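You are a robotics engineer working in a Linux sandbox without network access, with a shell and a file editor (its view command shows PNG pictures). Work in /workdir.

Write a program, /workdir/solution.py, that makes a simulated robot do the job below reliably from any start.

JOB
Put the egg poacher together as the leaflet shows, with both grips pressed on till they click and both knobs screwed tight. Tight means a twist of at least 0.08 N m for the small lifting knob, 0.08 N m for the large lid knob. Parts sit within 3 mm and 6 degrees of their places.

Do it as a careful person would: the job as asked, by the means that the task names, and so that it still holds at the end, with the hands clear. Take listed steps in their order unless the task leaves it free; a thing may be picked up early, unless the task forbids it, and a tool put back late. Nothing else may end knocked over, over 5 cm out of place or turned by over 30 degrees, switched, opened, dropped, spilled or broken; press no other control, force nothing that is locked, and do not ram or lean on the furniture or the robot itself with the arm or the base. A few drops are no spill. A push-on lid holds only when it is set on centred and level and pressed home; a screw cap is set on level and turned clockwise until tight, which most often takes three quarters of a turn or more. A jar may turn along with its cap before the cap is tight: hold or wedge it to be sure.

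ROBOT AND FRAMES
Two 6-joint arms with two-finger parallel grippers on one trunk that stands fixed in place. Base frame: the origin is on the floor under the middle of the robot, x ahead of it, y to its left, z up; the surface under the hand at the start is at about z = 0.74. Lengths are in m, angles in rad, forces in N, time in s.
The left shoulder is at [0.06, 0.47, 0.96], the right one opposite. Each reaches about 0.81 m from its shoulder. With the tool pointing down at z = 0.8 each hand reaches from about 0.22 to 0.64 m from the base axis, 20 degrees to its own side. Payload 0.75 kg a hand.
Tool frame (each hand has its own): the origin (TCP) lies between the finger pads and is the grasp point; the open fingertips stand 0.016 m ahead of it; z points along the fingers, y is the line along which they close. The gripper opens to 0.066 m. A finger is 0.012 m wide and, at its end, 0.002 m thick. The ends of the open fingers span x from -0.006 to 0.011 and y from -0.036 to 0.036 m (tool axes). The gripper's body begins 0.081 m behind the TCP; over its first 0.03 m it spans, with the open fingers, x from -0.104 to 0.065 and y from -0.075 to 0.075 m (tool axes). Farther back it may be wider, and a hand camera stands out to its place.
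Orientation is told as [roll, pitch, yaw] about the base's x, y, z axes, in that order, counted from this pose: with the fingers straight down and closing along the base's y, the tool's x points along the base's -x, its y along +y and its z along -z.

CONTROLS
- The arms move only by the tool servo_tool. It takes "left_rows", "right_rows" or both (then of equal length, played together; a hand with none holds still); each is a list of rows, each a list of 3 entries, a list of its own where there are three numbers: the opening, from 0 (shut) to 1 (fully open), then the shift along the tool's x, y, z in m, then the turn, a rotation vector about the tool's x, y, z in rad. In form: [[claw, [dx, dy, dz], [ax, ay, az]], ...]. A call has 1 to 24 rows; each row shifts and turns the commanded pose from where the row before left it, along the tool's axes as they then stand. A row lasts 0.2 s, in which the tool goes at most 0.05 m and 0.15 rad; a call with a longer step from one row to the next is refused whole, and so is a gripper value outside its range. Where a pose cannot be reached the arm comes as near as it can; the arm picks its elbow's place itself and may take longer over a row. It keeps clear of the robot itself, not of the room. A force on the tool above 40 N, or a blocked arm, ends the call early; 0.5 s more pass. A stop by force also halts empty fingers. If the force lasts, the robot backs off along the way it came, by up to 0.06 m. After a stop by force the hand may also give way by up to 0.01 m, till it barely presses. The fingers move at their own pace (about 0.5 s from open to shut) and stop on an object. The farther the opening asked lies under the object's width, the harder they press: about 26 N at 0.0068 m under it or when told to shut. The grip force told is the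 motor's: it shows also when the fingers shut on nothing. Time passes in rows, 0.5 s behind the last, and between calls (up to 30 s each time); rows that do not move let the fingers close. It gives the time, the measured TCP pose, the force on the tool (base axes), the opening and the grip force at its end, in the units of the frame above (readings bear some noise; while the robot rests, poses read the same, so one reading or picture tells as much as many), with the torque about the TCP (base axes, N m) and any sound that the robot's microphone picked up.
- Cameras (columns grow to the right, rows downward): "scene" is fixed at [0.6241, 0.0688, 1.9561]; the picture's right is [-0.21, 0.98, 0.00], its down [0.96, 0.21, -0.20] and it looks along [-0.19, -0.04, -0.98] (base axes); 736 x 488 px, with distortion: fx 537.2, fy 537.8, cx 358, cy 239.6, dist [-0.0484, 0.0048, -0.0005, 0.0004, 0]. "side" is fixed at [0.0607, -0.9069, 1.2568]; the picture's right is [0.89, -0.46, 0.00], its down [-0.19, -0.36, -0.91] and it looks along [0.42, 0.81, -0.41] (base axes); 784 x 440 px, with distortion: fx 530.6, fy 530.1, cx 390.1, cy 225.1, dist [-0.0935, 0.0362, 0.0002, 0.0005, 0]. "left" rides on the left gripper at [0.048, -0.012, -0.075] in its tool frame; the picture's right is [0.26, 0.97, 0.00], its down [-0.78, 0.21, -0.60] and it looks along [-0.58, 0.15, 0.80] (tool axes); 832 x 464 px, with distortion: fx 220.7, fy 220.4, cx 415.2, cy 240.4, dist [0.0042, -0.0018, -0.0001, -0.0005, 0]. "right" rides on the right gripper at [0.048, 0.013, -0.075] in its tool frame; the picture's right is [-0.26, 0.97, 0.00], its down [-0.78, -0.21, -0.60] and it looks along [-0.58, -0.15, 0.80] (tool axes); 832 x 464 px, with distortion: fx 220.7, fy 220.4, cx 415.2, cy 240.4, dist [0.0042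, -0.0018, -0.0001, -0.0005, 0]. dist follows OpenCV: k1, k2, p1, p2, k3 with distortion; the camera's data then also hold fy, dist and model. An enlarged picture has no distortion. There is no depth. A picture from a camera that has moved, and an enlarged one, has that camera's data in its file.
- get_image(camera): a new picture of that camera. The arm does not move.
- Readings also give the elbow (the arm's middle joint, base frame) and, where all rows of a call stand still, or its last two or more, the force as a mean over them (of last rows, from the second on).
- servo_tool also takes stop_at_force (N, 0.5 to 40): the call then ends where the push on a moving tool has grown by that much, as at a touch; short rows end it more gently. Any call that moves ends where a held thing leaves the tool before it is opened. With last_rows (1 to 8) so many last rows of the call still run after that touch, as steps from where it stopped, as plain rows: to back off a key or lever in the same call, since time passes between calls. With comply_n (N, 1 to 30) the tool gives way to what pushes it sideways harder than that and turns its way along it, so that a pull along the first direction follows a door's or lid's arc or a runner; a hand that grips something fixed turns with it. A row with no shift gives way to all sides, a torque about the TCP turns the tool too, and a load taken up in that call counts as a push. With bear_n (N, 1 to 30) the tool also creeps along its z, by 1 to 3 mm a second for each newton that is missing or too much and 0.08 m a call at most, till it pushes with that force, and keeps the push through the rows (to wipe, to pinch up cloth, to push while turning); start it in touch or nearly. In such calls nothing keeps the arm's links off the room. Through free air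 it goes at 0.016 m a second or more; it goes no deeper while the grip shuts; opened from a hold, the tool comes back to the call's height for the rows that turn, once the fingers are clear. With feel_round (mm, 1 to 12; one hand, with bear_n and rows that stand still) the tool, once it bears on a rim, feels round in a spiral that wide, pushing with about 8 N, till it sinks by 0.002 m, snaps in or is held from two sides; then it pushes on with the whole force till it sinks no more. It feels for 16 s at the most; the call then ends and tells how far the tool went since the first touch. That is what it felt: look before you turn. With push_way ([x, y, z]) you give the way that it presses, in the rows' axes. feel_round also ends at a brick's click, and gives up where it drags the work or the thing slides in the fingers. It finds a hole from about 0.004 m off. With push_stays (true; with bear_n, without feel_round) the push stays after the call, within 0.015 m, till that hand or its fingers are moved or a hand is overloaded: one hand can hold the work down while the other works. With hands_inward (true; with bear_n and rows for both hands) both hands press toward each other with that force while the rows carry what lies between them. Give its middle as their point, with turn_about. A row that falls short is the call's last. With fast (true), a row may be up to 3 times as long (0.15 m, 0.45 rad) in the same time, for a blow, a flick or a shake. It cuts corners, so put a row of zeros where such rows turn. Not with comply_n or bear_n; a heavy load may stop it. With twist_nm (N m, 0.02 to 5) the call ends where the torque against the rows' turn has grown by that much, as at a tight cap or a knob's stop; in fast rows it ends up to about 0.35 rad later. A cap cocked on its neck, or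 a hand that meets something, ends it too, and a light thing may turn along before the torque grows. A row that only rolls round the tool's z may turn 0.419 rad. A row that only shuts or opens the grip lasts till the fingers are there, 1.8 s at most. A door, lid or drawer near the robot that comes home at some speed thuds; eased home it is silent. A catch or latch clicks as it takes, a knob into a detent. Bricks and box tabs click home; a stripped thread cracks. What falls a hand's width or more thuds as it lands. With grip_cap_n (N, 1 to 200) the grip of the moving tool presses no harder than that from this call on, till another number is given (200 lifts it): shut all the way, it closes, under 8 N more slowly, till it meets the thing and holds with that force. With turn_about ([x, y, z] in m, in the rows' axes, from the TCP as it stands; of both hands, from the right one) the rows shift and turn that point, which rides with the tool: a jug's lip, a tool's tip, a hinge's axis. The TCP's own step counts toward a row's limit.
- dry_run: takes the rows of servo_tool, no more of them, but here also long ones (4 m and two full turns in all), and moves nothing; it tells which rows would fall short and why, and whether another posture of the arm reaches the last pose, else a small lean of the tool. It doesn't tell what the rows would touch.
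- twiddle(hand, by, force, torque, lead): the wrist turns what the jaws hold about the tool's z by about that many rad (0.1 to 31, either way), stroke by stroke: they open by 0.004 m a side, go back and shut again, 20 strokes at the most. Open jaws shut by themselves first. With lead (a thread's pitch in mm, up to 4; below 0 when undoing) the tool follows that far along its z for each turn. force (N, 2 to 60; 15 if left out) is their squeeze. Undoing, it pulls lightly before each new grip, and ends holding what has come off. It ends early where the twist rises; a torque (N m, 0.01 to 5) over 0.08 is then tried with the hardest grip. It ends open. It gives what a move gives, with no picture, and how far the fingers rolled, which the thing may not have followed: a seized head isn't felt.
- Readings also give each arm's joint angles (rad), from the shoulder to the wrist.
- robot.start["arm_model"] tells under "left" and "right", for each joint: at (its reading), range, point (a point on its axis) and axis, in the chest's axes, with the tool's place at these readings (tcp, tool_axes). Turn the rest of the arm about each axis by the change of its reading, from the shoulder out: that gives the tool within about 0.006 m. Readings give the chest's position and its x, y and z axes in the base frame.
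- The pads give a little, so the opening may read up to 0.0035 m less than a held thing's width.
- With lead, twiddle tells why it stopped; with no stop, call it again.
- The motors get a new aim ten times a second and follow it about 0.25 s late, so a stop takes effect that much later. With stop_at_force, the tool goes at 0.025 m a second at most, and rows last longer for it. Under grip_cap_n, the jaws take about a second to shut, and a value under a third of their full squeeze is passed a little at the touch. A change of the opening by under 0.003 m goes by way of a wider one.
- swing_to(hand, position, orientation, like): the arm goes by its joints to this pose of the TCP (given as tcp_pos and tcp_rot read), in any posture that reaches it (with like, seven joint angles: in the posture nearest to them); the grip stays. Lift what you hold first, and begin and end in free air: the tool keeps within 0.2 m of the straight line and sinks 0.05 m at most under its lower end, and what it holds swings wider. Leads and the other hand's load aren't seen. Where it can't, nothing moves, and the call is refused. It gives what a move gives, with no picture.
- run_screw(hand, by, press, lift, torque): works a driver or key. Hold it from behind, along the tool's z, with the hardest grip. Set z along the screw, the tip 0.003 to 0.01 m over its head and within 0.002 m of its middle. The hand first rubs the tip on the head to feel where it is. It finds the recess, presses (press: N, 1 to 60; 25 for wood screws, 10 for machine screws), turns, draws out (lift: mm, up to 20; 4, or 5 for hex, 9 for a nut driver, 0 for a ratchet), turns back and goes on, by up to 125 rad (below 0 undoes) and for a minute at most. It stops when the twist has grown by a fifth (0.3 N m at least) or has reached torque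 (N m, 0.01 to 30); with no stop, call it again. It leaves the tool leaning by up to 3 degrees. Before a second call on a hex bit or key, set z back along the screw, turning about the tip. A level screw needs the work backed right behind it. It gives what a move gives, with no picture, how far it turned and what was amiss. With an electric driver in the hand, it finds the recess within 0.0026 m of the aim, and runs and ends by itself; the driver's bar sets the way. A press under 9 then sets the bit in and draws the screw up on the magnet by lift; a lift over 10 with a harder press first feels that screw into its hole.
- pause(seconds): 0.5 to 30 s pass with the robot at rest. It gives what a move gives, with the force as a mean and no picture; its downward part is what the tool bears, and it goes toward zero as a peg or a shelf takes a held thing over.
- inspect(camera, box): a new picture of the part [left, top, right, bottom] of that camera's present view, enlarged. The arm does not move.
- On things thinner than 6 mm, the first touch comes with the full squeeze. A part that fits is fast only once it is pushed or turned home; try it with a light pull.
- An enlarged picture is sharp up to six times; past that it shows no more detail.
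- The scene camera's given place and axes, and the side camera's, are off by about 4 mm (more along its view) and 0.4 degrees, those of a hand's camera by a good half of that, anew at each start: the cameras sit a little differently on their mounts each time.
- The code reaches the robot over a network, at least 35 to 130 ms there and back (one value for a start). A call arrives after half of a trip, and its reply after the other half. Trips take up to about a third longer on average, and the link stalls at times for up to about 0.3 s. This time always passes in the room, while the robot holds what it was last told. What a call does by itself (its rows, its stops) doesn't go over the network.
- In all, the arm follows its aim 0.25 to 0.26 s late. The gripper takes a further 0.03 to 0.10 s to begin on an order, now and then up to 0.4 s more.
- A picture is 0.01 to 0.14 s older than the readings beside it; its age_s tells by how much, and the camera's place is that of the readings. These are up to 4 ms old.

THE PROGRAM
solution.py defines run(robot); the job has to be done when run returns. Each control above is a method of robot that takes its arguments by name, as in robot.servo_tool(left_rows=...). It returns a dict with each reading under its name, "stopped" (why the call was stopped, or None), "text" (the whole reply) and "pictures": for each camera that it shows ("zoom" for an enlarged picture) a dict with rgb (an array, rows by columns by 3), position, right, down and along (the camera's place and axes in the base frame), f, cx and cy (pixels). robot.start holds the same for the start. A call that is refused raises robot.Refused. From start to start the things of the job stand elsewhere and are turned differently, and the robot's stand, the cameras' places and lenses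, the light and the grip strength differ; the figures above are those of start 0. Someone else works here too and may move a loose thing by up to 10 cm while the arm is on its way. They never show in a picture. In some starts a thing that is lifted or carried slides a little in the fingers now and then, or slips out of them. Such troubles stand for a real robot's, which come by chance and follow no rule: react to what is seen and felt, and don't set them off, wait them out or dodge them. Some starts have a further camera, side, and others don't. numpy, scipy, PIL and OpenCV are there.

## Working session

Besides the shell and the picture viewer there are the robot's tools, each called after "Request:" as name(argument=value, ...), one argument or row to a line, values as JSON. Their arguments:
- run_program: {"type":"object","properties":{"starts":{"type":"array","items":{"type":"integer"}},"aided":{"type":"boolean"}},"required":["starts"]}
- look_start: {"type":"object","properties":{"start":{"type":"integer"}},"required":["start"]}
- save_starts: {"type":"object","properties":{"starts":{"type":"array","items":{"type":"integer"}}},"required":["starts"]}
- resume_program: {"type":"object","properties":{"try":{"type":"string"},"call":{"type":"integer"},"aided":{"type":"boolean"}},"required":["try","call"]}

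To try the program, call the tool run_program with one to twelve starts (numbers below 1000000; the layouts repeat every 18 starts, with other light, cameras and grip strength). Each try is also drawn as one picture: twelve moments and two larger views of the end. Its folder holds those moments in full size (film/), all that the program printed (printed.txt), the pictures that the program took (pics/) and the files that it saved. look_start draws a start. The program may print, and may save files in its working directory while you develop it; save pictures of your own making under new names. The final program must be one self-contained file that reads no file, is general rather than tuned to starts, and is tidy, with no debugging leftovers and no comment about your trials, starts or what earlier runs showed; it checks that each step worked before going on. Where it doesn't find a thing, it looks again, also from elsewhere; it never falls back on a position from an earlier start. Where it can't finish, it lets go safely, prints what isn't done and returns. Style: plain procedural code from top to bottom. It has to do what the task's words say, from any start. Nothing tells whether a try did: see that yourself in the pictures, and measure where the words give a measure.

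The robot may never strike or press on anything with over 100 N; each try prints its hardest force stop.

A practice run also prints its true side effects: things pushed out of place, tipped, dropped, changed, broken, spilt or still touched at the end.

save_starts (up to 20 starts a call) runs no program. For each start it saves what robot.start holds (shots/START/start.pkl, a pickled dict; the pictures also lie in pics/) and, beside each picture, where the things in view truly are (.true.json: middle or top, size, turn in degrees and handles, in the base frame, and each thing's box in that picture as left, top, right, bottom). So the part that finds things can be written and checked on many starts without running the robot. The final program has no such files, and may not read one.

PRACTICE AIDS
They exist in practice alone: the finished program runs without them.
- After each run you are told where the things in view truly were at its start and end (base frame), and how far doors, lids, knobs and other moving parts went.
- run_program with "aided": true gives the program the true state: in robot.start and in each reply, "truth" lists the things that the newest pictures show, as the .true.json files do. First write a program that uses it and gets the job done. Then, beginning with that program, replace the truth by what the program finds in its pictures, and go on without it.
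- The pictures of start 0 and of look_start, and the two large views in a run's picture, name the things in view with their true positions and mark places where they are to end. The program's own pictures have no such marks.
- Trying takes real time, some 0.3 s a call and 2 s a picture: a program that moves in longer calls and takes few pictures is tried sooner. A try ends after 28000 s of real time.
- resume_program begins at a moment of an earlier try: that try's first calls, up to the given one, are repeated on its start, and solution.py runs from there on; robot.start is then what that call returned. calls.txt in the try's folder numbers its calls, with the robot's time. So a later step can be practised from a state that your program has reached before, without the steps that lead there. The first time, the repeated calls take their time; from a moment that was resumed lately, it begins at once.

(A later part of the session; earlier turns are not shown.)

```bash
cd /workdir && wc -l src/*.py && cat mk.sh ed.py d.sh
```

```text
   108 src/a_base.py
   178 src/b_shapes.py
    54 src/c_arm.py
   188 src/d_filter.py
   305 src/e_vision.py
   171 src/f_motion.py
   304 src/g_plan.py
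   184 src/h_find.py
   236 src/i_hands.py
   394 src/j_job.py
  2122 total
#!/bin/bash
# mk.sh [experiment.py]: dev build of solution.py
cd /workdir; ( echo 'import os; os.environ["OMP_NUM_THREADS"]=os.environ["OPENBLAS_NUM_THREADS"]="1"'; cat src/*.py $1 devtail.py ) > solution.py; python3 -c "import solution"
def sub(f,a,b):
    import glob
    f=(glob.glob('/workdir/src/'+f+'*')+['/workdir/'+f])[0]
    s=open(f).read(); assert s.count(a)==1,(f,a,s.count(a)); open(f,'w').write(s.replace(a,b))
def between(f,a,b,new):
    import glob
    f=(glob.glob('/workdir/src/'+f+'*')+['/workdir/'+f])[0]; s=open(f).read(); i=s.index(a); j=s.index(b,i) if b else len(s); open(f,'w').write(s[:i]+new+s[j:])
#!/bin/bash
# d.sh 014:1 [dir]: compact debug log;  K=regex keeps only those things in obs lines
sed -E 's/ +/ /g; s/\[ /[/g; s/ \]/]/g; s/ camera//; s/(cup|grip) ([0-9])/\1\2/g; s/small knob/sk/g; s/large knob/lk/g; s/-0\.([] ])/0\1/g; s/([0-9])\.([] ])/\1\2/g' ${2:-/workdir/runs}/${1/:/_start}/dbg.txt | grep -v CHECKPOINT | python3 -c "
import sys,re,os
K=os.environ.get('K','.')
for l in sys.stdin:
    m=re.match(r'(.* obs \w+ )(.*)',l)
    if m: l=m[1]+'; '.join(p for p in m[2].split('; ') if re.match(K,p))
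    print(l.rstrip()[:240])
" 2>/dev/null
```

```bash
cd /workdir && cat src/a_base.py src/b_shapes.py src/c_arm.py
```

```text
"""Puts the egg poacher together: grips, cup plate, lifting knob, six cups, lid, lid knob.

The parts are found by fitting their outlines to pictures. One Kalman filter holds the poses of the parts and
cameras and the errors of both arms, so that every picture from a hand also tells where that hand truly is.
"""
import collections
import functools
import itertools

import cv2
import numpy as np
from scipy.linalg import block_diag, eigh
from scipy.spatial.transform import Rotation

cv2.setNumThreads(1)

MM = 0.001
DEG = np.pi / 180
UP = np.array([0.0, 0.0, 1.0])
HANDS = ("left", "right")
SIDE = {"left": 1, "right": -1}
OTHER = {"left": "right", "right": "left"}
TABLE_Z = 0.740
BOARD_Z = 0.752
TIPPED = 45 * DEG


class Mishap(Exception):
    """Something is not as the step expects it."""


# ---------------------------------------------------------------- poses

def turn(vector):
    return cv2.Rodrigues(np.asarray(vector, float))[0]


def turn_z(angle):
    return turn([0, 0, angle])


def turn_vector(matrix):
    return Rotation.from_matrix(matrix).as_rotvec()


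def frame(place=(0, 0, 0), axes=np.eye(3)):
    pose = np.eye(4)
    pose[:3, :3], pose[:3, 3] = axes, place
    return pose


def inverse(pose):
    return frame(-pose[:3, :3].T @ pose[:3, 3], pose[:3, :3].T)


def carry(pose, points):
    return np.asarray(points) @ pose[:3, :3].T + pose[:3, 3]


def nudged(pose, change):
    """The pose shifted by change[:3] and turned about its own origin by change[3:]."""
    return frame(pose[:3, 3] + change[:3], turn(change[3:]) @ pose[:3, :3])


def shifted(pose, shift):
    return frame(pose[:3, 3] + shift, pose[:3, :3])


def gap(pose, goal):
    """The change that nudges pose to goal."""
    return np.r_[goal[:3, 3] - pose[:3, 3], turn_vector(goal[:3, :3] @ pose[:3, :3].T)]


def lever(offset):
    """Maps a small change at one point of a body to the same change at a point that lies offset away."""
    matrix = np.eye(6)
    matrix[:3, 3:] = [[0, offset[2], -offset[1]], [-offset[2], 0, offset[0]], [offset[1], -offset[0], 0]]
    return matrix


def length(vectors):
    return np.linalg.norm(vectors, axis=-1)


def unit(vectors):
    return vectors / np.maximum(length(vectors), 1e-12)[..., None]


def wrapped(angle, period=2 * np.pi):
    return (angle + period / 2) % period - period / 2


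def heading(pose):
    return np.arctan2(pose[1, 0] - pose[0, 1], pose[0, 0] + pose[1, 1])


def tilt(pose):
    return np.arccos(np.clip(pose[2, 2], -1, 1))


def level(pose):
    return frame(pose[:3, 3], turn_z(heading(pose)))


def grid(xs, ys, z=0.0):
    return np.array([(x, y, z) for x in xs for y in ys])


# ---------------------------------------------------------------- shapes (given in mm)

def lathe(profile, sharp=(), at=(0, 0), holes=()):
    """A turned surface. The profile (radius, height) runs up the outside; sharp lists corners that show as lines."""
    points = np.array(profile, float) * MM
    steps = np.diff(points, axis=0)
    return {"points": points, "normals": unit(np.c_[steps[:, 1], -steps[:, 0]]), "sharp": sharp,
            "at": np.array([*at, 0.0]) * MM, "holes": holes}


BLOCK_SIGNS = np.array(list(itertools.product((-1, 1), repeat=3)))
BLOCK_FACES = [np.flatnonzero(BLOCK_SIGNS[:, axis] == sign) for axis in range(3) for sign in (-1, 1)]
BLOCK_EDGES = [(*np.intersect1d(BLOCK_FACES[a], BLOCK_FACES[b]), a, b)
               for a, b in itertools.combinations(range(6), 2) if a // 2 != b // 2]


def block(corners, rounding=0.0, tracked=True):
    """A solid with six faces, swollen by the rounding; its corners come in the order of BLOCK_SIGNS."""
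    corners = np.array(corners, float) * MM
    middles = np.array([corners[face].mean(0) for face in BLOCK_FACES])
    normals = unit(np.array([np.cross(corners[f[3]] - corners[f[0]], corners[f[2]] - corners[f[1]])
                             for f in BLOCK_FACES]))
    normals *= np.sign(np.sum(normals * (middles - corners.mean(0)), 1))[:, None]
    return {"corners": corners, "normals": normals, "offsets": np.sum(normals * middles, 1),
            "rounding": rounding * MM, "tracked": tracked}


def box(middle, size, rounding=0.0, tracked=True):
    return block(np.array(middle) + BLOCK_SIGNS * (np.array(size) / 2 - rounding), rounding, tracked)


def shape(lathes=(), blocks=(), tint=None):
    points = [part["at"] + [r, 0, z] for part in lathes for r, z in part["points"]]
    points += [corner for part in blocks for corner in part["corners"]]
    middle = UP * (np.max(points, 0) + np.min(points, 0)) / 2
    return {"lathes": lathes, "blocks": blocks, "tint": tint, "middle": middle,
            "radius": length(np.array(points) - middle).max() + 3 * MM}


FINGER_BLADE = [(-18.3, 4.6, -31.4), (-1.55, 0, 15.5), (-18.3, 19.8, -31.4), (-1.55, 1.9, 15.5),
                (18.4, 4.6, -31.4), (8.35, 0, 15.5), (18.4, 19.8, -31.4), (8.35, 1.9, 15.5)]


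def fingers(width):
    """The shape of a hand's fingers in its tool frame."""
    half, blocks = width / MM / 2, [box((0, 0, -80), (40, 160, 20), tracked=False)]
    for side in (-1, 1):
        blocks += [block((np.array(FINGER_BLADE) + [0, half, 0]) * [1, side, 1]),
                   box((15, side * (half + 15), -44), (20, 21, 20), tracked=False),
                   box((-3, side * (half + 16), -52), (46, 22, 38), tracked=False)]
    return shape(blocks=blocks)


@functools.lru_cache
def hand_solids(width):
    """The blocks that make up a whole hand, stacked; the tracked ones are the fingers' blades."""
    body = [((52, 0, -80), (20, 44, 22)), ((-55, 0, -112), (100, 48, 56)), ((0, 0, -155), (70, 110, 150))]
    blocks = fingers(width)["blocks"] + [box(middle, size, tracked=False) for middle, size in body]
    return {key: np.array([part[key] for part in blocks]) for key in blocks[0]}


HOLE_RADIUS = 30.4
HOLE_ANGLES = np.radians(range(30, 360, 60))
HOLES = [(76 * np.cos(angle), 76 * np.sin(angle)) for angle in HOLE_ANGLES]
SHAPES = {
    "board": shape(blocks=[box((0, 0, 6), (350, 900, 12), 2.5)], tint="light"),
    "pan": shape([lathe([(0, 0), (106.5, 0), (112.6, 6), (112.6, 43), (119.8, 45), (119.8, 62), (124, 63.7), (124, 64),
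                         (119, 64), (117, 61), (117, 47), (110, 47), (110, 8), (106, 4), (0, 4)],
                        sharp=(7, 8, 10, 11, 13))],
                 [part for side in (-1, 1) for part in (box((side * 139.3, 0, 50.2), (46, 53.9, 3.4), 0.6),
                                                        box((side * 150, 0, 57), (5.4, 39.8, 13), 0.8))]),
    "plate": shape([lathe([(0, 0), (115.3, 0), (115.3, 2.9), (9.8, 2.9), (9.8, 14.2), (8.8, 15.2), (2.9, 15.2),
                           (2.9, 24), (2, 25), (0, 25)], sharp=(2,), holes=HOLES)]
                   + [lathe([(HOLE_RADIUS + 0.1, 2.9), (HOLE_RADIUS, 2.9), (HOLE_RADIUS, 0), (HOLE_RADIUS + 0.1, 0)],
                            sharp=(1,), at=at) for at in HOLES]),
    "lid": shape([lathe([(113, 0), (116, 0), (116, 8), (123.9, 9.2), (123.9, 9.6), (115.7, 11.6), (115.7, 21.1),
                         (112.7, 21.3), (113, 0), (116, 0)], sharp=(4, 6, 7)),
                  lathe([(0, 48.2), (10.8, 48.2), (10.8, 59.8), (9.8, 60.8), (2.9, 60.8), (2.9, 68.8), (2, 69.8),
                         (0, 69.8)])]),
    "cup": shape([lathe([(0, 0), (16.7, 0), (23.3, 6), (28, 17), (29, 27.3), (34.9, 27.3), (34.9, 29.1), (27.4, 29.1),
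                         (25.5, 17), (21, 7), (16, 2), (0, 2)], sharp=(6, 7))],
                 [box((31, 0, 37.9), (3.7, 15.8, 20), 1)], "yellow"),
    "grip": shape(blocks=[box((0, 0, 11), (26, 70, 22), 4.2)], tint="red"),
    "small knob": shape([lathe([(0, 0), (9, 0), (9, 4.6), (13, 10.2), (13, 23), (10, 26), (0, 26)], sharp=(5,))],
                        tint="red"),
    "large knob": shape([lathe([(0, 0), (10.5, 0), (10.5, 5), (20, 10.4), (20, 24.8), (17, 28), (0, 28)], sharp=(5,))],
                        tint="grey"),
}


def spread(start, end, spacing):
    count = int(np.clip(length(end - start) / spacing, 1, 40))
    return start + (np.arange(count)[:, None] + 0.5) / count * (end - start)


def lathe_lines(part, eye, spacing):
    """Yields points, directions and outward normals of the lines that show from the eye, and which are outline."""
    points, normals, eye = part["points"], part["normals"], eye - part["at"]
    for index in range(1, len(points) - 1):
        (radius, height), before, after = points[index], normals[index - 1], normals[index]
        if before[0] * after[1] - before[1] * after[0] <= 0 and index not in part["sharp"]:
            continue
        angles = np.linspace(0, 2 * np.pi, int(np.clip(2 * np.pi * radius / spacing, 6, 240)), endpoint=False)
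        out = np.c_[np.cos(angles), np.sin(angles), 0 * angles]
        faces = [n[0] * (out @ eye - radius) + n[1] * (eye[2] - height) > 0 for n in (before, after)]
        outline = faces[0] != faces[1]
        shown = faces[0] | faces[1] if index in part["sharp"] else outline
        out, mean = out[shown], unit(before + after)
        yield (part["at"] + radius * out + height * UP, out[:, [1, 0, 2]] * [-1, 1, 0], mean[0] * out + mean[1] * UP,
               outline[shown])
    for start, end, normal in zip(points, points[1:], normals):
        if normal[0] < 0.1 or length(end - start) < 3 * MM:
            continue
        cosine = (start[0] + normal[1] * (start[1] - eye[2]) / normal[0]) / max(length(eye[:2]), 1e-9)
        for sign in (-1, 1) if abs(cosine) < 0.95 else ():
            angle = np.arctan2(eye[1], eye[0]) + sign * np.arccos(cosine)
            out = np.array([np.cos(angle), np.sin(angle), 0])
            low, high = start[0] * out + start[1] * UP, end[0] * out + end[1] * UP
            yield part["at"] + spread(low, high, spacing), unit(high - low), normal[0] * out + normal[1] * UP, True


def block_lines(part, eye, spacing, alone):
    faces = part["normals"] @ eye > part["offsets"] + part["rounding"]
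    for first, second, a, b in BLOCK_EDGES if part["tracked"] else ():
        if faces[a] != faces[b]:
            start, end = part["corners"][first], part["corners"][second]
            out = unit(np.cross(end - start, start - eye))
            out *= np.sign(out @ (part["normals"][a] + part["normals"][b]))
            yield spread(start, end, spacing) + part["rounding"] * out, unit(end - start), out, alone


def shape_lines(form, eye, spacing):
    pieces = [piece for part in form["lathes"] for piece in lathe_lines(part, eye, spacing)]
    pieces += [piece for part in form["blocks"] for piece in block_lines(part, eye, spacing / 2, not form["lathes"])]
    points, ways, outs = (np.concatenate([np.broadcast_to(p[k], p[0].shape) for p in pieces]) for k in range(3))
    return points, ways, outs, np.concatenate([np.broadcast_to(p[3], len(p[0])) for p in pieces])


def lathe_hides(part, eye, rays):
    eye = eye - part["at"]
    (r0, z0), (r1, z1) = part["points"][:-1].T, part["points"][1:].T
    flat = z0 == z1
    slope = (r1 - r0) / np.where(flat, 1, z1 - z0)
    base, rise = r0 + slope * (eye[2] - z0), slope * rays[:, 2:]
    a = np.sum(rays[:, :2] ** 2, 1)[:, None] - rise ** 2
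    b = (rays[:, :2] @ eye[:2])[:, None] - base * rise
    with np.errstate(invalid="ignore", divide="ignore"):
        root = np.sqrt(b * b - a * (eye[:2] @ eye[:2] - base ** 2))
        part_way = np.stack([(-b - root) / a, (-b + root) / a])
        heights = eye[2] + part_way * rays[:, 2:]
        walls = (part_way > 0) & (part_way < 1) & ((heights - z0) * (heights - z1) < 0)
        part_way = (z0[flat] - eye[2]) / rays[:, 2:]
        spots = eye[:2] + part_way[..., None] * rays[:, None, :2]
        floors = (part_way > 0) & (part_way < 1) & ((length(spots) - r0[flat]) * (length(spots) - r1[flat]) < 0)
        for hole in part["holes"]:
            floors &= length(spots - np.array(hole) * MM) > HOLE_RADIUS * MM
    return walls.any((0, 2)) | floors.any(1)


def block_hides(part, eye, rays, margin):
    room = part["offsets"] + 0.6 * part["rounding"] + margin - part["normals"] @ eye
    pace = rays @ part["normals"].T
    part_way = room / np.where(pace == 0, 1e-12, pace)
    return np.where(pace < 0, part_way, 0).max(1).clip(0) < np.where(pace >= 0, part_way, 1).min(1).clip(max=1)


def shape_hides(form, eye, points, margin=0.0):
    """Which points the shape hides from the eye; all in the shape's frame."""
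    rays = points - eye
    nearest = np.clip(rays @ (form["middle"] - eye) / np.sum(rays ** 2, 1), 0, 1)
    hidden = length(eye + nearest[:, None] * rays - form["middle"]) < form["radius"]
    if hidden.any():
        rays = rays[hidden]
        hidden[hidden] = np.any([lathe_hides(part, eye, rays) for part in form["lathes"]]
                                + [block_hides(part, eye, rays, margin) for part in form["blocks"]], axis=0)
    return hidden


# ---------------------------------------------------------------- the arms' geometry

FULL_OPENING = 0.066
TOOL_DOWN = np.diag([-1.0, 1.0, -1.0])
SHOULDER = {hand: np.array([0.06, 0.47 * SIDE[hand], 0.96]) for hand in HANDS}
UPPER_ARM = np.array([0.0596, 0.0, 0.3])
FOREARM = 0.3
WRIST_TO_TCP = 0.1997
JOINT_AXES = np.eye(3)[[2, 1, 1, 2, 1, 2]]
JOINT_LINKS = np.array([0 * UP, UPPER_ARM, FOREARM * UP, 0 * UP, 0 * UP, WRIST_TO_TCP * UP])
JOINT_LOW = np.array([-3.054, -1.815, 0.035, -3.054, -1.833, -3.054])
JOINT_HIGH = np.array([3.054, 1.222, 3.107, 3.054, 2.199, 3.054])


def read_pose(reading, hand):
    axes = Rotation.from_euler("xyz", reading[hand + "_tcp_rot"]).as_matrix() @ TOOL_DOWN
    return frame(reading[hand + "_tcp_pos"], axes)


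def read_joints(reading, hand):
    return solve_arm(hand, read_pose(reading, hand))


def arm_chain(hand, joints):
    """A point on each joint's axis, the axes, and the tool's pose."""
    place, axes, points, ways = SHOULDER[hand], np.eye(3), [], []
    for angle, axis, link in zip(joints, JOINT_AXES, JOINT_LINKS):
        points.append(place)
        ways.append(axes @ axis)
        axes = axes @ turn(angle * axis)
        place = place + axes @ link
    return np.array(points), np.array(ways), frame(place, axes)


def arm_jacobian(hand, joints):
    points, ways, tool = arm_chain(hand, joints)
    return np.c_[np.cross(ways, tool[:3, 3] - points), ways].T


def wrist_offset(hand, pose):
    return pose[:3, 3] - WRIST_TO_TCP * pose[:3, 2] - SHOULDER[hand]


def solve_arm(hand, pose):
    """The joint angles for a tool pose, with the elbow up; the arm is stretched toward what it cannot reach."""
    wrist, upper = wrist_offset(hand, pose), length(UPPER_ARM)
    bend = np.arccos(np.clip((wrist @ wrist - upper ** 2 - FOREARM ** 2) / (2 * upper * FOREARM), -1, 1))
    slant = np.arctan2(length(wrist[:2]), wrist[2]) - np.arctan2(FOREARM * np.sin(bend), upper + FOREARM * np.cos(bend))
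    waist, crank = np.arctan2(wrist[1], wrist[0]), np.arctan2(UPPER_ARM[0], UPPER_ARM[2])
    rest = (turn_z(waist) @ turn([0, slant + bend, 0])).T @ pose[:3, :3]
    return np.array([waist, slant - crank, bend + crank, np.arctan2(rest[1, 2], rest[0, 2]),
                     np.arccos(np.clip(rest[2, 2], -1, 1)), np.arctan2(rest[2, 1], -rest[2, 0])])
```

```bash
cd /workdir && cat src/d_filter.py src/e_vision.py
```

```text
# ---------------------------------------------------------------- what is believed about the world

CUPS = [f"cup {n}" for n in range(1, 7)]
GRIPS = ["grip 1", "grip 2"]
KNOBS = ["small knob", "large knob"]
LARGE = ["pan", "plate", "lid"]
FASTENED = GRIPS + KNOBS
THINGS = ["board"] + LARGE + GRIPS + CUPS + KNOBS
KIND = {name: name.rstrip(" 123456") for name in THINGS}

# An arm's errors, six numbers each: its joints' offsets, their sag, and a rest at the tool that changes as it moves.
OFFSET_SPREAD = np.array([1.0, 1.5, 2.0, 2.5, 2.5, 3.0]) * DEG
SAG_SPREAD = np.array([0.01, 0.25, 0.25, 0.2, 0.2, 0.1]) * DEG
REST_SPREAD = np.repeat([0.4 * MM, 0.12 * DEG], 3)

SIZES = {name: 6 for name in THINGS + ["scene", "left camera", "right camera", "left base", "right base"]}
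SIZES.update(left=18, right=18)
SLOT = {name: slice(end - size, end) for (name, size), end in zip(SIZES.items(), np.cumsum(list(SIZES.values())))}
COUNT = sum(SIZES.values())

# How far a thing may stray unseen: standing loose, when it is gripped or let go, and sliding in the fingers.
LOOSE = np.array([2 * MM, 2 * MM, 0.2 * MM, 0.1 * DEG, 0.1 * DEG, 2 * DEG])
HANDLED = np.repeat([1.2 * MM, 2.5 * DEG], 3)
SLIDING = np.array([3 * MM, 0.3 * MM, 3 * MM, 1 * DEG, 6 * DEG, 1 * DEG])

belief = {}


def start_belief(start):
    belief.update(value={}, holder=dict.fromkeys(THINGS), cov=np.zeros((COUNT, COUNT)), lost={}, missed=set(),
                  felt={}, reading=start, joints={hand: read_joints(start, hand) for hand in HANDS})
    believe("scene", camera_pose(start["pictures"]["scene"]), [5 * MM, 5 * MM, 10 * MM] + [0.5 * DEG] * 3)
    for hand in HANDS:
        mount = inverse(read_pose(start, hand)) @ camera_pose(start["pictures"][hand])
        believe(hand + " camera", mount, [2.5 * MM] * 3 + [0.25 * DEG] * 3, hand)
        believe(hand + " base", frame(SHOULDER[hand]), [4 * MM] * 3 + [0.25 * DEG] * 3)
        believe(hand, np.zeros(18), np.r_[OFFSET_SPREAD, SAG_SPREAD, REST_SPREAD])
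        # The joints' errors turn the tool by degrees but shift it by millimetres only.
        filter_update(locate(hand)[1][:3], np.zeros(3), np.full(3, 7 * MM))


def believe(name, value, spread, holder=None):
    """Starts afresh on one entry. The pose of a thing with a holder counts in that hand's or part's frame."""
    belief["value"][name], belief["holder"][name] = value, holder
    belief["cov"][SLOT[name]] = 0
    belief["cov"][:, SLOT[name]] = 0
    doubt(name, spread)


def doubt(name, spread):
    belief["cov"][SLOT[name], SLOT[name]] += np.diag(np.square(spread))


def doubt_turn(name, spread):
    """Allows for a part having turned about its own axis."""
    belief["cov"][SLOT[name], SLOT[name]][3:, 3:] += np.outer(*2 * [spread * belief["value"][name][:3, 2]])


def snapshot():
    return {key: belief[key].copy() for key in ("value", "holder", "cov")}


def recall(saved):
    belief.update({key: entry.copy() for key, entry in saved.items()})


def known(names=THINGS):
    return [name for name in names if name in belief["value"]]


def forget(name):
    belief["lost"][name] = pose_of(name)
    belief["holder"][name] = None
    del belief["value"][name]


def riders(name):
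    """All that a hand or a part carries, directly or not."""
    return [rider for other in known() if belief["holder"][other] == name for rider in (other, *riders(other))]


def take_reading(reading):
    """Takes new joint readings; the farther an arm has gone, the less is known of the rest of its error."""
    belief["reading"] = reading
    for hand in HANDS:
        joints = read_joints(reading, hand)
        keep = 0.93 * np.exp(-length(joints - belief["joints"][hand]))
        rest = slice(SLOT[hand].stop - 6, SLOT[hand].stop)
        belief["joints"][hand] = joints
        belief["value"][hand] = belief["value"][hand] * np.repeat([1, 1, keep], 6)
        belief["cov"][rest] *= keep
        belief["cov"][:, rest] *= keep
        belief["cov"][rest, rest] += np.diag(REST_SPREAD ** 2) * (1 - keep ** 2)


def joint_loads(hand, joints):
    """How hard the arm's weight turns each joint, as a share of the most that it can."""
    points, ways, tool = arm_chain(hand, joints)
    masses = [(1, 0.8, (points[1] + 2 * points[2]) / 3), (2, 0.75, (points[2] + points[3]) / 2),
              (5, 0.6, carry(tool, [-0.015, 0, -0.1]))]
    torques = [sum(mass * np.cross(at - point, -UP) @ way for last, mass, at in masses if last >= joint)
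               for joint, (point, way) in enumerate(zip(points, ways))]
    return np.array(torques) / [1, 0.85, 0.35, 0.06, 0.06, 0.009]


def joint_errors(hand, joints):
    errors = belief["value"][hand]
    return errors[:6] + errors[6:12] * joint_loads(hand, joints)


def base_error(hand):
    return belief["value"][hand + " base"] @ frame(-SHOULDER[hand])


def locate_tool(hand):
    joints = belief["joints"][hand]
    bent = joints + joint_errors(hand, joints)
    pose = nudged(base_error(hand) @ arm_chain(hand, bent)[2], belief["value"][hand][12:])
    slope, jacobian = np.zeros((6, COUNT)), arm_jacobian(hand, bent)
    slope[:, SLOT[hand]] = np.c_[jacobian, jacobian * joint_loads(hand, joints), np.eye(6)]
    slope[:, SLOT[hand + " base"]] = lever(pose[:3, 3] - SHOULDER[hand])
    return pose, slope


def joints_for(hand, pose):
    """What the joints read when the tool truly is at this pose."""
    bent = solve_arm(hand, inverse(base_error(hand)) @ nudged(pose, -belief["value"][hand][12:]))
    return bent - joint_errors(hand, bent)


def locate(name):
    """The pose of a hand, camera or thing in the world, and how it changes with the filter's numbers."""
    if name in HANDS:
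        return locate_tool(name)
    pose, slope, axes = belief["value"][name], np.zeros((6, COUNT)), np.eye(3)
    if belief["holder"][name]:
        holder, slope = locate(belief["holder"][name])
        pose, axes = holder @ pose, holder[:3, :3]
        slope = lever(pose[:3, 3] - holder[:3, 3]) @ slope
    slope[:, SLOT[name]] = np.kron(np.eye(2), axes)
    return pose, slope


def pose_of(name):
    return locate(name)[0]


def place_of(name):
    return pose_of(name)[:3, 3]


def hand_over(name, holder, spread):
    """From now on the part rides with this hand or part, or with none."""
    pose, slope = locate(name)
    if holder:
        base, base_slope = locate(holder)
        slope = np.kron(np.eye(2), base[:3, :3].T) @ (slope - lever(pose[:3, 3] - base[:3, 3]) @ base_slope)
        pose = inverse(base) @ pose
    mapping = np.eye(COUNT)
    mapping[SLOT[name]] = slope
    belief["cov"] = mapping @ belief["cov"] @ mapping.T
    belief["value"][name], belief["holder"][name] = pose, holder
    doubt(name, spread)


def changed(values, change):
    return {name: value + change[SLOT[name]] if name in HANDS else nudged(value, change[SLOT[name]])
            for name, value in values.items()}


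def filter_gain(slope, weight):
    """The gain for measurements of slope @ state whose inverse covariance is weight."""
    spread = belief["cov"] @ slope.T
    return np.linalg.solve((np.eye(len(slope)) + weight @ slope @ spread).T, spread.T).T


def filter_narrow(gain, slope, weight):
    cov = belief["cov"] - gain @ weight @ slope @ belief["cov"]
    belief["cov"] = (cov + cov.T) / 2


def filter_update(slope, misses, spread):
    weight = np.diag(1 / np.square(spread))
    gain = filter_gain(slope, weight)
    belief["value"] = changed(belief["value"], gain @ weight @ misses)
    filter_narrow(gain, slope, weight)


# ---------------------------------------------------------------- fitting outlines to pictures

WAYS = 8
POOR_FIT = 0.5
NUDGED = np.array([4 * MM, 4 * MM, 2 * MM, 2 * DEG, 2 * DEG, 4 * DEG])
RANDOM = np.random.default_rng(0)


def camera_pose(picture):
    axes = Rotation.from_matrix(np.c_[picture["right"], picture["down"], picture["along"]]).as_matrix()
    return frame(picture["position"], axes)


def make_shot(camera, picture):
    image = cv2.GaussianBlur(np.float32(picture["rgb"]), (0, 0), 0.8)
    red, green, blue = np.moveaxis(image + 4, 2, 0)
    tints = {"yellow": np.clip((np.log(green / blue) - 1.5 * np.abs(np.log(red / green)) - 0.14) / 0.2, 0, 1),
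             "red": np.clip((0.66 - green / red) / 0.12, 0, 1) * np.clip((blue / green - 0.62) / 0.12, 0, 1),
             "grey": np.clip((blue / red - 0.62) / 0.24, 0, 0.5), "light": 3 * np.log(red)}
    return {"camera": camera if camera == "scene" else camera + " camera", "image": image, "tints": tints,
            "focal": np.array([picture["f"], picture.get("fy", picture["f"])]),
            "centre": np.array([picture["cx"], picture["cy"]]), "dist": np.array(picture.get("dist", np.zeros(5))),
            "size": np.array(image.shape[1::-1])}


def project(shot, points):
    """Pixels of points in the camera's frame."""
    x, y = np.clip(points[..., :2] / np.maximum(points[..., 2:], 1e-4), -2.5, 2.5).T
    k1, k2, p1, p2, k3 = shot["dist"]
    r2 = np.minimum(x * x + y * y, 1.2 * np.sum((shot["size"] / 2 / shot["focal"]) ** 2))
    scale = 1 + r2 * (k1 + r2 * (k2 + r2 * k3))
    bent = [x * scale + 2 * p1 * x * y + p2 * (r2 + 2 * x * x), y * scale + 2 * p2 * x * y + p1 * (r2 + 2 * y * y)]
    return np.array(bent).T * shot["focal"] + shot["centre"]


def inside(shot, pixels, border=4):
    return np.all((pixels >= border) & (pixels < shot["size"] - border), -1)


def sample(image, pixels):
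    pixels = np.float32(pixels)
    return cv2.remap(image, pixels[..., 0], pixels[..., 1], cv2.INTER_LINEAR, borderMode=cv2.BORDER_REPLICATE)


def scenery():
    """Pose, its slope and shape of all that can show in a picture."""
    forms = {name: SHAPES[KIND[name]] for name in known()}
    forms.update({hand: fingers(belief["reading"][hand + "_grip_width"]) for hand in HANDS})
    return {name: (*locate(name), form) for name, form in forms.items()}


def arm_balls(hand, joints, tool):
    """Middles and radii of balls that enclose an arm and its hand, all but the fingers."""
    points = arm_chain(hand, joints)[0]
    links = np.r_[np.linspace(points[1], points[2], 7), np.linspace(points[2], points[3], 7)]
    body = [(0, y, -0.075) for y in (-0.06, -0.03, 0, 0.03, 0.06)] + [(0.045, 0, -0.075)]
    body += [(x, 0, -0.11) for x in (-0.085, -0.045, 0)] + [(0, 0, -0.15)]
    return np.r_[links, carry(tool, body)], np.repeat([0.055, 0.034, 0.045], [14, 9, 1])


def hidden_by_arms(shot, scene, eye, points):
    hidden = np.zeros(len(points), bool)
    rays = points - eye
    for hand in HANDS:
        middles, radii = arm_balls(hand, belief["joints"][hand], scene[hand][0])
        if shot["camera"] == hand + " camera":
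            middles, radii = middles[:14], radii[:14]
        nearest = np.clip(rays @ (middles - eye).T / np.sum(rays ** 2, 1)[:, None], 0, 1)
        hidden |= np.any(length(eye + nearest[..., None] * rays[:, None] - middles) < radii, 1)
    return hidden


def visible_lines(shot, names):
    """For each name, the points of its lines that should show in the picture, in its own frame."""
    scene, camera = scenery(), pose_of(shot["camera"])
    eye, lines = camera[:3, 3], {}
    for name in names:
        pose, _, form = scene[name]
        own_eye = carry(inverse(pose), eye)
        middle = carry(inverse(camera) @ pose, form["middle"])
        spacing = 6 * max(middle[2], 0.07) / shot["focal"][0]
        points, ways, outs, outline = shape_lines(form, own_eye, spacing)
        seen = carry(inverse(camera) @ pose, points)
        keep = np.flatnonzero((seen[:, 2] > 0.02) & inside(shot, project(shot, seen)))
        keep = keep[~shape_hides(form, own_eye, points[keep] + 0.4 * MM * outs[keep])]
        for other, (other_pose, _, other_form) in scene.items():
            if other not in (name, "board") and len(keep):
                spots = carry(inverse(other_pose) @ pose, points[keep] + 1.5 * MM * unit(own_eye - points[keep]))
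                keep = keep[~shape_hides(other_form, carry(inverse(other_pose), eye), spots,
                                         1.2 * MM if other in HANDS else -1.5 * MM)]
        keep = keep[~hidden_by_arms(shot, scene, eye, carry(pose, points[keep]))]
        if len(keep) >= 6:
            lines[name] = {"points": points[keep], "ways": ways[keep], "outs": outs[keep], "outline": outline[keep],
                           "tint": form["tint"], "share": len(keep) / len(points)}
    return lines


def draw_lines(shot, lines):
    """Adds to the lines their pixels and normals as now believed, and how the pixels move with the thing."""
    camera, camera_slope = locate(shot["camera"])
    for name, line in lines.items():
        pose, slope = locate(name)
        view = inverse(camera) @ pose
        seen = carry(view, line["points"])
        pixels = project(shot, seen)
        flow = np.stack([(project(shot, seen + 1e-5 * axis) - pixels) / 1e-5 for axis in camera[:3, :3]], 2)
        along, out = (np.einsum("nij,nj->ni", flow, line[key] @ pose[:3, :3].T) for key in ("ways", "outs"))
        normals = unit(along[:, ::-1] * [1, -1])
        normals *= np.where(np.sum(normals * out, 1) < 0, -1, 1)[:, None]
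        arms = line["points"] @ pose[:3, :3].T
        flow = np.dstack([flow, np.cross(arms[:, None], flow)])
        line.update(pixels=pixels, normals=normals, flow=flow, across=np.einsum("ni,nij->nj", normals, flow),
                    slope=slope - lever(pose[:3, 3] - camera[:3, 3]) @ camera_slope,
                    noise=np.hypot(0.45, 0.15 * MM * shot["focal"][0] / np.maximum(seen[:, 2], 0.02)))


def edge_maps(shot):
    """For each of WAYS directions, how clearly each pixel lies on an edge that faces that way (0 to 255)."""
    if "edges" not in shot:
        image = shot["image"]
        soft = cv2.GaussianBlur(image, (0, 0), 2.5)
        light = soft.mean(2, keepdims=True) + 20
        dx, dy = (cv2.Sobel(image - 0.7 * soft, -1, *order, scale=1 / 8) / light for order in ((1, 0), (0, 1)))
        xx, xy, yy = np.sum(dx * dx, 2), np.sum(dx * dy, 2), np.sum(dy * dy, 2)
        total = xx + yy + 1e-9
        strength = 255 * total / (total + 0.04 ** 2)
        shot["edges"] = [np.uint8(strength * np.clip((float(np.cos(a)) * (xx - yy) + float(np.sin(a)) * 2 * xy)
                                                     / total * 2.2 - 1.1, 0, 1))
                         for a in np.arange(WAYS) * 2 * np.pi / WAYS]
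    return shot["edges"]


def near_edge_maps(shot, reach):
    size = 2 * int(reach) + 1
    return np.array([cv2.blur(cv2.dilate(edges, np.ones((size, size), np.uint8)), (size, size))
                     for edges in edge_maps(shot)])


def line_scores(shot, maps, pixels, normals, tint, outline, reach):
    """How well each point of each trial placing (trials by points by 2) lies on an edge of the right kind."""
    def index(spots):
        spots = np.clip(np.rint(spots), 0, shot["size"] - 1).astype(np.int32)
        return spots[..., 1], spots[..., 0]

    ways = np.rint(np.arctan2(normals[..., 1], normals[..., 0]) * WAYS / np.pi).astype(int) % WAYS
    scores = maps[(ways, *index(pixels))] / np.float32(255)
    if tint:
        step = (reach + 1) * normals
        fall = shot["tints"][tint][index(pixels - step)] - shot["tints"][tint][index(pixels + step)]
        scores = scores + fall.clip(-1, 1) * outline
    return scores * inside(shot, pixels, 1)


def edge_profiles(shot, line, reach):
    """Looks across each point of a line, in half pixels; gives where the edges lie, how strong and how clear."""
    steps = np.arange(-reach - 1.5, reach + 1.6, 0.5)
    spots = line["pixels"][:, None] + steps[:, None] * line["normals"][:, None]
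    along = line["normals"][:, None, ::-1] * [1.5, -1.5]
    before, middle, after = (sample(shot["image"], spots + k * along) for k in (-1, 0, 1))
    colours = (before + middle + after) / 3
    light = colours.mean((1, 2))[:, None] + 20
    change = length(colours[:, 2:] - colours[:, :-2]) / light
    sideways, trust = length(after - before)[:, 2:-2] / 3 / light, 1
    if line["tint"] == "red":
        # A red part ends where the red ends; an edge with bright red beyond it is only that of its shaded side.
        red = sample(shot["tints"]["red"], spots) * line["outline"][:, None]
        glow = np.pad(red * colours[..., 0], ((0, 0), (0, 3)), "edge")[:, 7:] / (np.percentile(red * colours[..., 0], 95) + 1)
        trust = 1 - 0.85 * np.clip((glow - 0.3) / 0.15, 0, 1)
        change = np.hypot(change, 0.08 * (red[:, 2:] - red[:, :-2]))
    low, peak, high = change[:, :-2], change[:, 1:-1], change[:, 2:]
    clear = trust * peak ** 2 / (peak ** 2 + 0.04 ** 2) * (peak >= low) * (peak > high) * (sideways < 0.6 * peak)
    return steps[2:-2] + 0.25 * np.clip((high - low) / np.maximum(2 * peak - low - high, 1e-9), -1, 1), peak, clear


def doubtful_modes(lines):
    """The changes of the belief, each of one standard deviation, that move the lines most, and by how many pixels."""
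    values, vectors = eigh(belief["cov"], driver="ev")
    root = vectors * np.sqrt(values.clip(0))
    moves = np.concatenate([line["across"] @ (line["slope"] @ root) for line in lines.values()])
    modes = eigh(moves.T @ moves, driver="ev")[1]
    sizes = np.percentile(np.abs(moves @ modes), 97, axis=0) + 1e-9
    chosen = np.argsort(-sizes)[:np.clip(np.sum(sizes > 0.7), 1, 14)]
    return root @ modes[:, chosen], sizes[chosen]


def search_widely(shot, lines, modes, sizes):
    """Tries many mixtures of the modes, from coarse to fine, and returns the one that fits the picture best."""
    picks = {name: RANDOM.permutation(len(line["pixels"]))[:max(360 // len(lines), 40)] for name, line in lines.items()}
    flows = {name: np.float32(line["flow"][picks[name]] @ (line["slope"] @ modes)) for name, line in lines.items()}
    trials = np.r_[np.zeros((1, len(sizes))), 1.2 * RANDOM.standard_normal((1500, len(sizes)))]
    reach = np.clip(sizes.max() / 2, 2, 16)
    for _ in range(int(np.log(reach) / np.log(1.6)) + 2):
        maps = near_edge_maps(shot, reach)
        scores = np.hstack([line_scores(shot, maps, np.float32(line["pixels"][picks[name]])
                                        + np.moveaxis(flows[name] @ np.float32(trials.T), 2, 0),
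                                        np.float32(line["normals"][picks[name]]), line["tint"],
                                        line["outline"][picks[name]], reach) for name, line in lines.items()])
        best = trials[np.argsort(0.004 * np.sum(trials ** 2, 1) - scores.mean(1))[:40]]
        steps = np.minimum(reach / sizes / np.sqrt(len(sizes)) * 1.5, 0.6)
        trials = np.r_[best, np.repeat(best, 14, 0) + steps * RANDOM.standard_normal((560, len(sizes)))]
        reach = max(reach / 1.6, 1)
    return best[0]


def search_nearby(shot, lines, modes, sizes, mixture):
    """Lets many mixtures near the one that is drawn slide onto their nearest edges, and returns the best."""
    across = np.concatenate([line["across"] @ line["slope"] @ modes for line in lines.values()])
    noise = np.concatenate([line["noise"] for line in lines.values()])
    places, _, clear = (np.concatenate(part) for part in zip(*(edge_profiles(shot, line, 18) for line in lines.values())))
    below = np.maximum.accumulate(np.where(clear > 0.3, places, -99), 1)
    above = np.minimum.accumulate(np.where(clear > 0.3, places, 99)[:, ::-1], 1)[:, ::-1]
    nearest, clear = np.where(places - below < above - places, below, above), cv2.dilate(clear, np.ones((1, 7)))
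    trials = mixture + RANDOM.standard_normal((120, len(sizes))) * np.minimum(6 / sizes, 1.2) * RANDOM.random((120, 1))
    trials[0] = mixture
    for reach in (5, 4, 3, 2, 1.5, 1):
        moved = trials @ across.T - across @ mixture
        index = np.arange(len(across)), np.clip(np.rint(2 * moved).astype(int) + places.shape[1] // 2, 0,
                                                places.shape[1] - 1)
        misses = nearest[index] - moved
        weights = 1 / (1 + (misses / np.maximum(reach, 2 * noise)) ** 2) ** 2
        normal = (weights[:, None] * across.T) @ across + 4 * np.eye(len(sizes))
        trials = trials + np.linalg.solve(normal, ((weights * misses) @ across - 4 * trials)[..., None])[..., 0]
    return trials[np.argmax(np.sum(weights * clear[index], 1) - 0.5 * np.sum(trials ** 2, 1))]


def line_equations(shot, line, reach):
    """The normal equations for a small change of the thing's pose that lays its lines on the picture's edges."""
    places, peak, clear = edge_profiles(shot, line, reach)
    pick = np.arange(len(places)), np.argmax(clear * peak ** 0.3 * np.exp(-0.7 * (places / reach) ** 2), 1)
    misses, clear, noise = places[pick], clear[pick], line["noise"]
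    weights = clear * inside(shot, line["pixels"]) / (1 + (misses / np.maximum(2 * noise, reach / 2.5)) ** 2) ** 2
    line["on edge"] = (clear > 0.3) & (np.abs(misses) < 2.5 * noise)
    weights = weights / noise ** 2 / (2 + weights.sum() / 40)
    return line["across"].T @ (weights[:, None] * line["across"]), line["across"].T @ (weights * misses)


def fit_lines(shot, names):
    """Fits the named things to a picture, updates the belief with those that fit, and returns their lines."""
    prior = belief["value"]
    lines = visible_lines(shot, names)
    if not lines:
        return lines
    draw_lines(shot, lines)
    modes, sizes = doubtful_modes(lines)
    mixture = search_widely(shot, lines, modes, sizes) if sizes.max() > 3 else 0 * sizes
    belief["value"] = changed(prior, modes @ mixture)
    draw_lines(shot, lines)
    change = modes @ search_nearby(shot, lines, modes, sizes, mixture)
    belief["value"] = changed(prior, change)
    lines = visible_lines(shot, names)
    for count, reach in enumerate((3, 2.5, 2.5, 2.5)):
        draw_lines(shot, lines)
        equations = {name: line_equations(shot, line, reach) for name, line in lines.items()}
        used = [name for name in lines if count == 0 or lines[name]["on edge"].mean() >= POOR_FIT]
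        if not used:
            belief["value"] = prior
            return lines
        slope = np.concatenate([lines[name]["slope"] for name in used])
        weight = block_diag(*[equations[name][0] for name in used])
        gain = filter_gain(slope, weight)
        change = gain @ (np.concatenate([equations[name][1] for name in used]) + weight @ slope @ change)
        belief["value"] = changed(prior, change)
    filter_narrow(gain, slope, weight)
    return lines


def fit_of(name, *views, unseen=0.0):
    """The share of the lines of a part, and of what it carries, that lie on edges."""
    found = [view[part]["on edge"] for view in views for part in (name, *riders(name))
             if part in view and view[part]["share"] > 0.15]
    return np.concatenate(found).mean() if sum(map(len, found)) > 12 else unseen


def try_fit(shot, name):
    """How well and where a part fits the picture; the belief stays as it is."""
    before = snapshot()
    fit, value = fit_of(name, fit_lines(shot, [name, *riders(name)])), belief["value"][name]
    recall(before)
    return fit, value


def observe(shot, names):
    """Like fit_lines, but a part that fits clearly better a little way off is taken to have shifted."""
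    before = snapshot()
    lines = fit_lines(shot, names)
    after, shifts = snapshot(), {}
    for name in [name for name in THINGS if name in lines and fit_of(name, lines, unseen=1) < 0.75]:
        holder = belief["holder"][name]
        if holder in THINGS and name in FASTENED or any(name in riders(base) for base in shifts):
            continue
        doubt(name, 2 * SLIDING if holder in HANDS else NUDGED if holder or name in LARGE[1:] else 2 * LOOSE)
        fit, value = try_fit(shot, name)
        likely = holder != "plate" or length(value[:2, 3] - belief["value"][name][:2, 3]) < 5 * MM
        if likely and fit > max(fit_of(name, lines) + 0.12, 0.65):
            shifts[name] = value
        recall(after)
    if not shifts:
        return lines
    recall(before)
    for name, value in shifts.items():
        belief["value"][name] = value
        doubt(name, NUDGED / 2 if belief["holder"][name] or name in LARGE[1:] else LOOSE)
    return fit_lines(shot, names)
```

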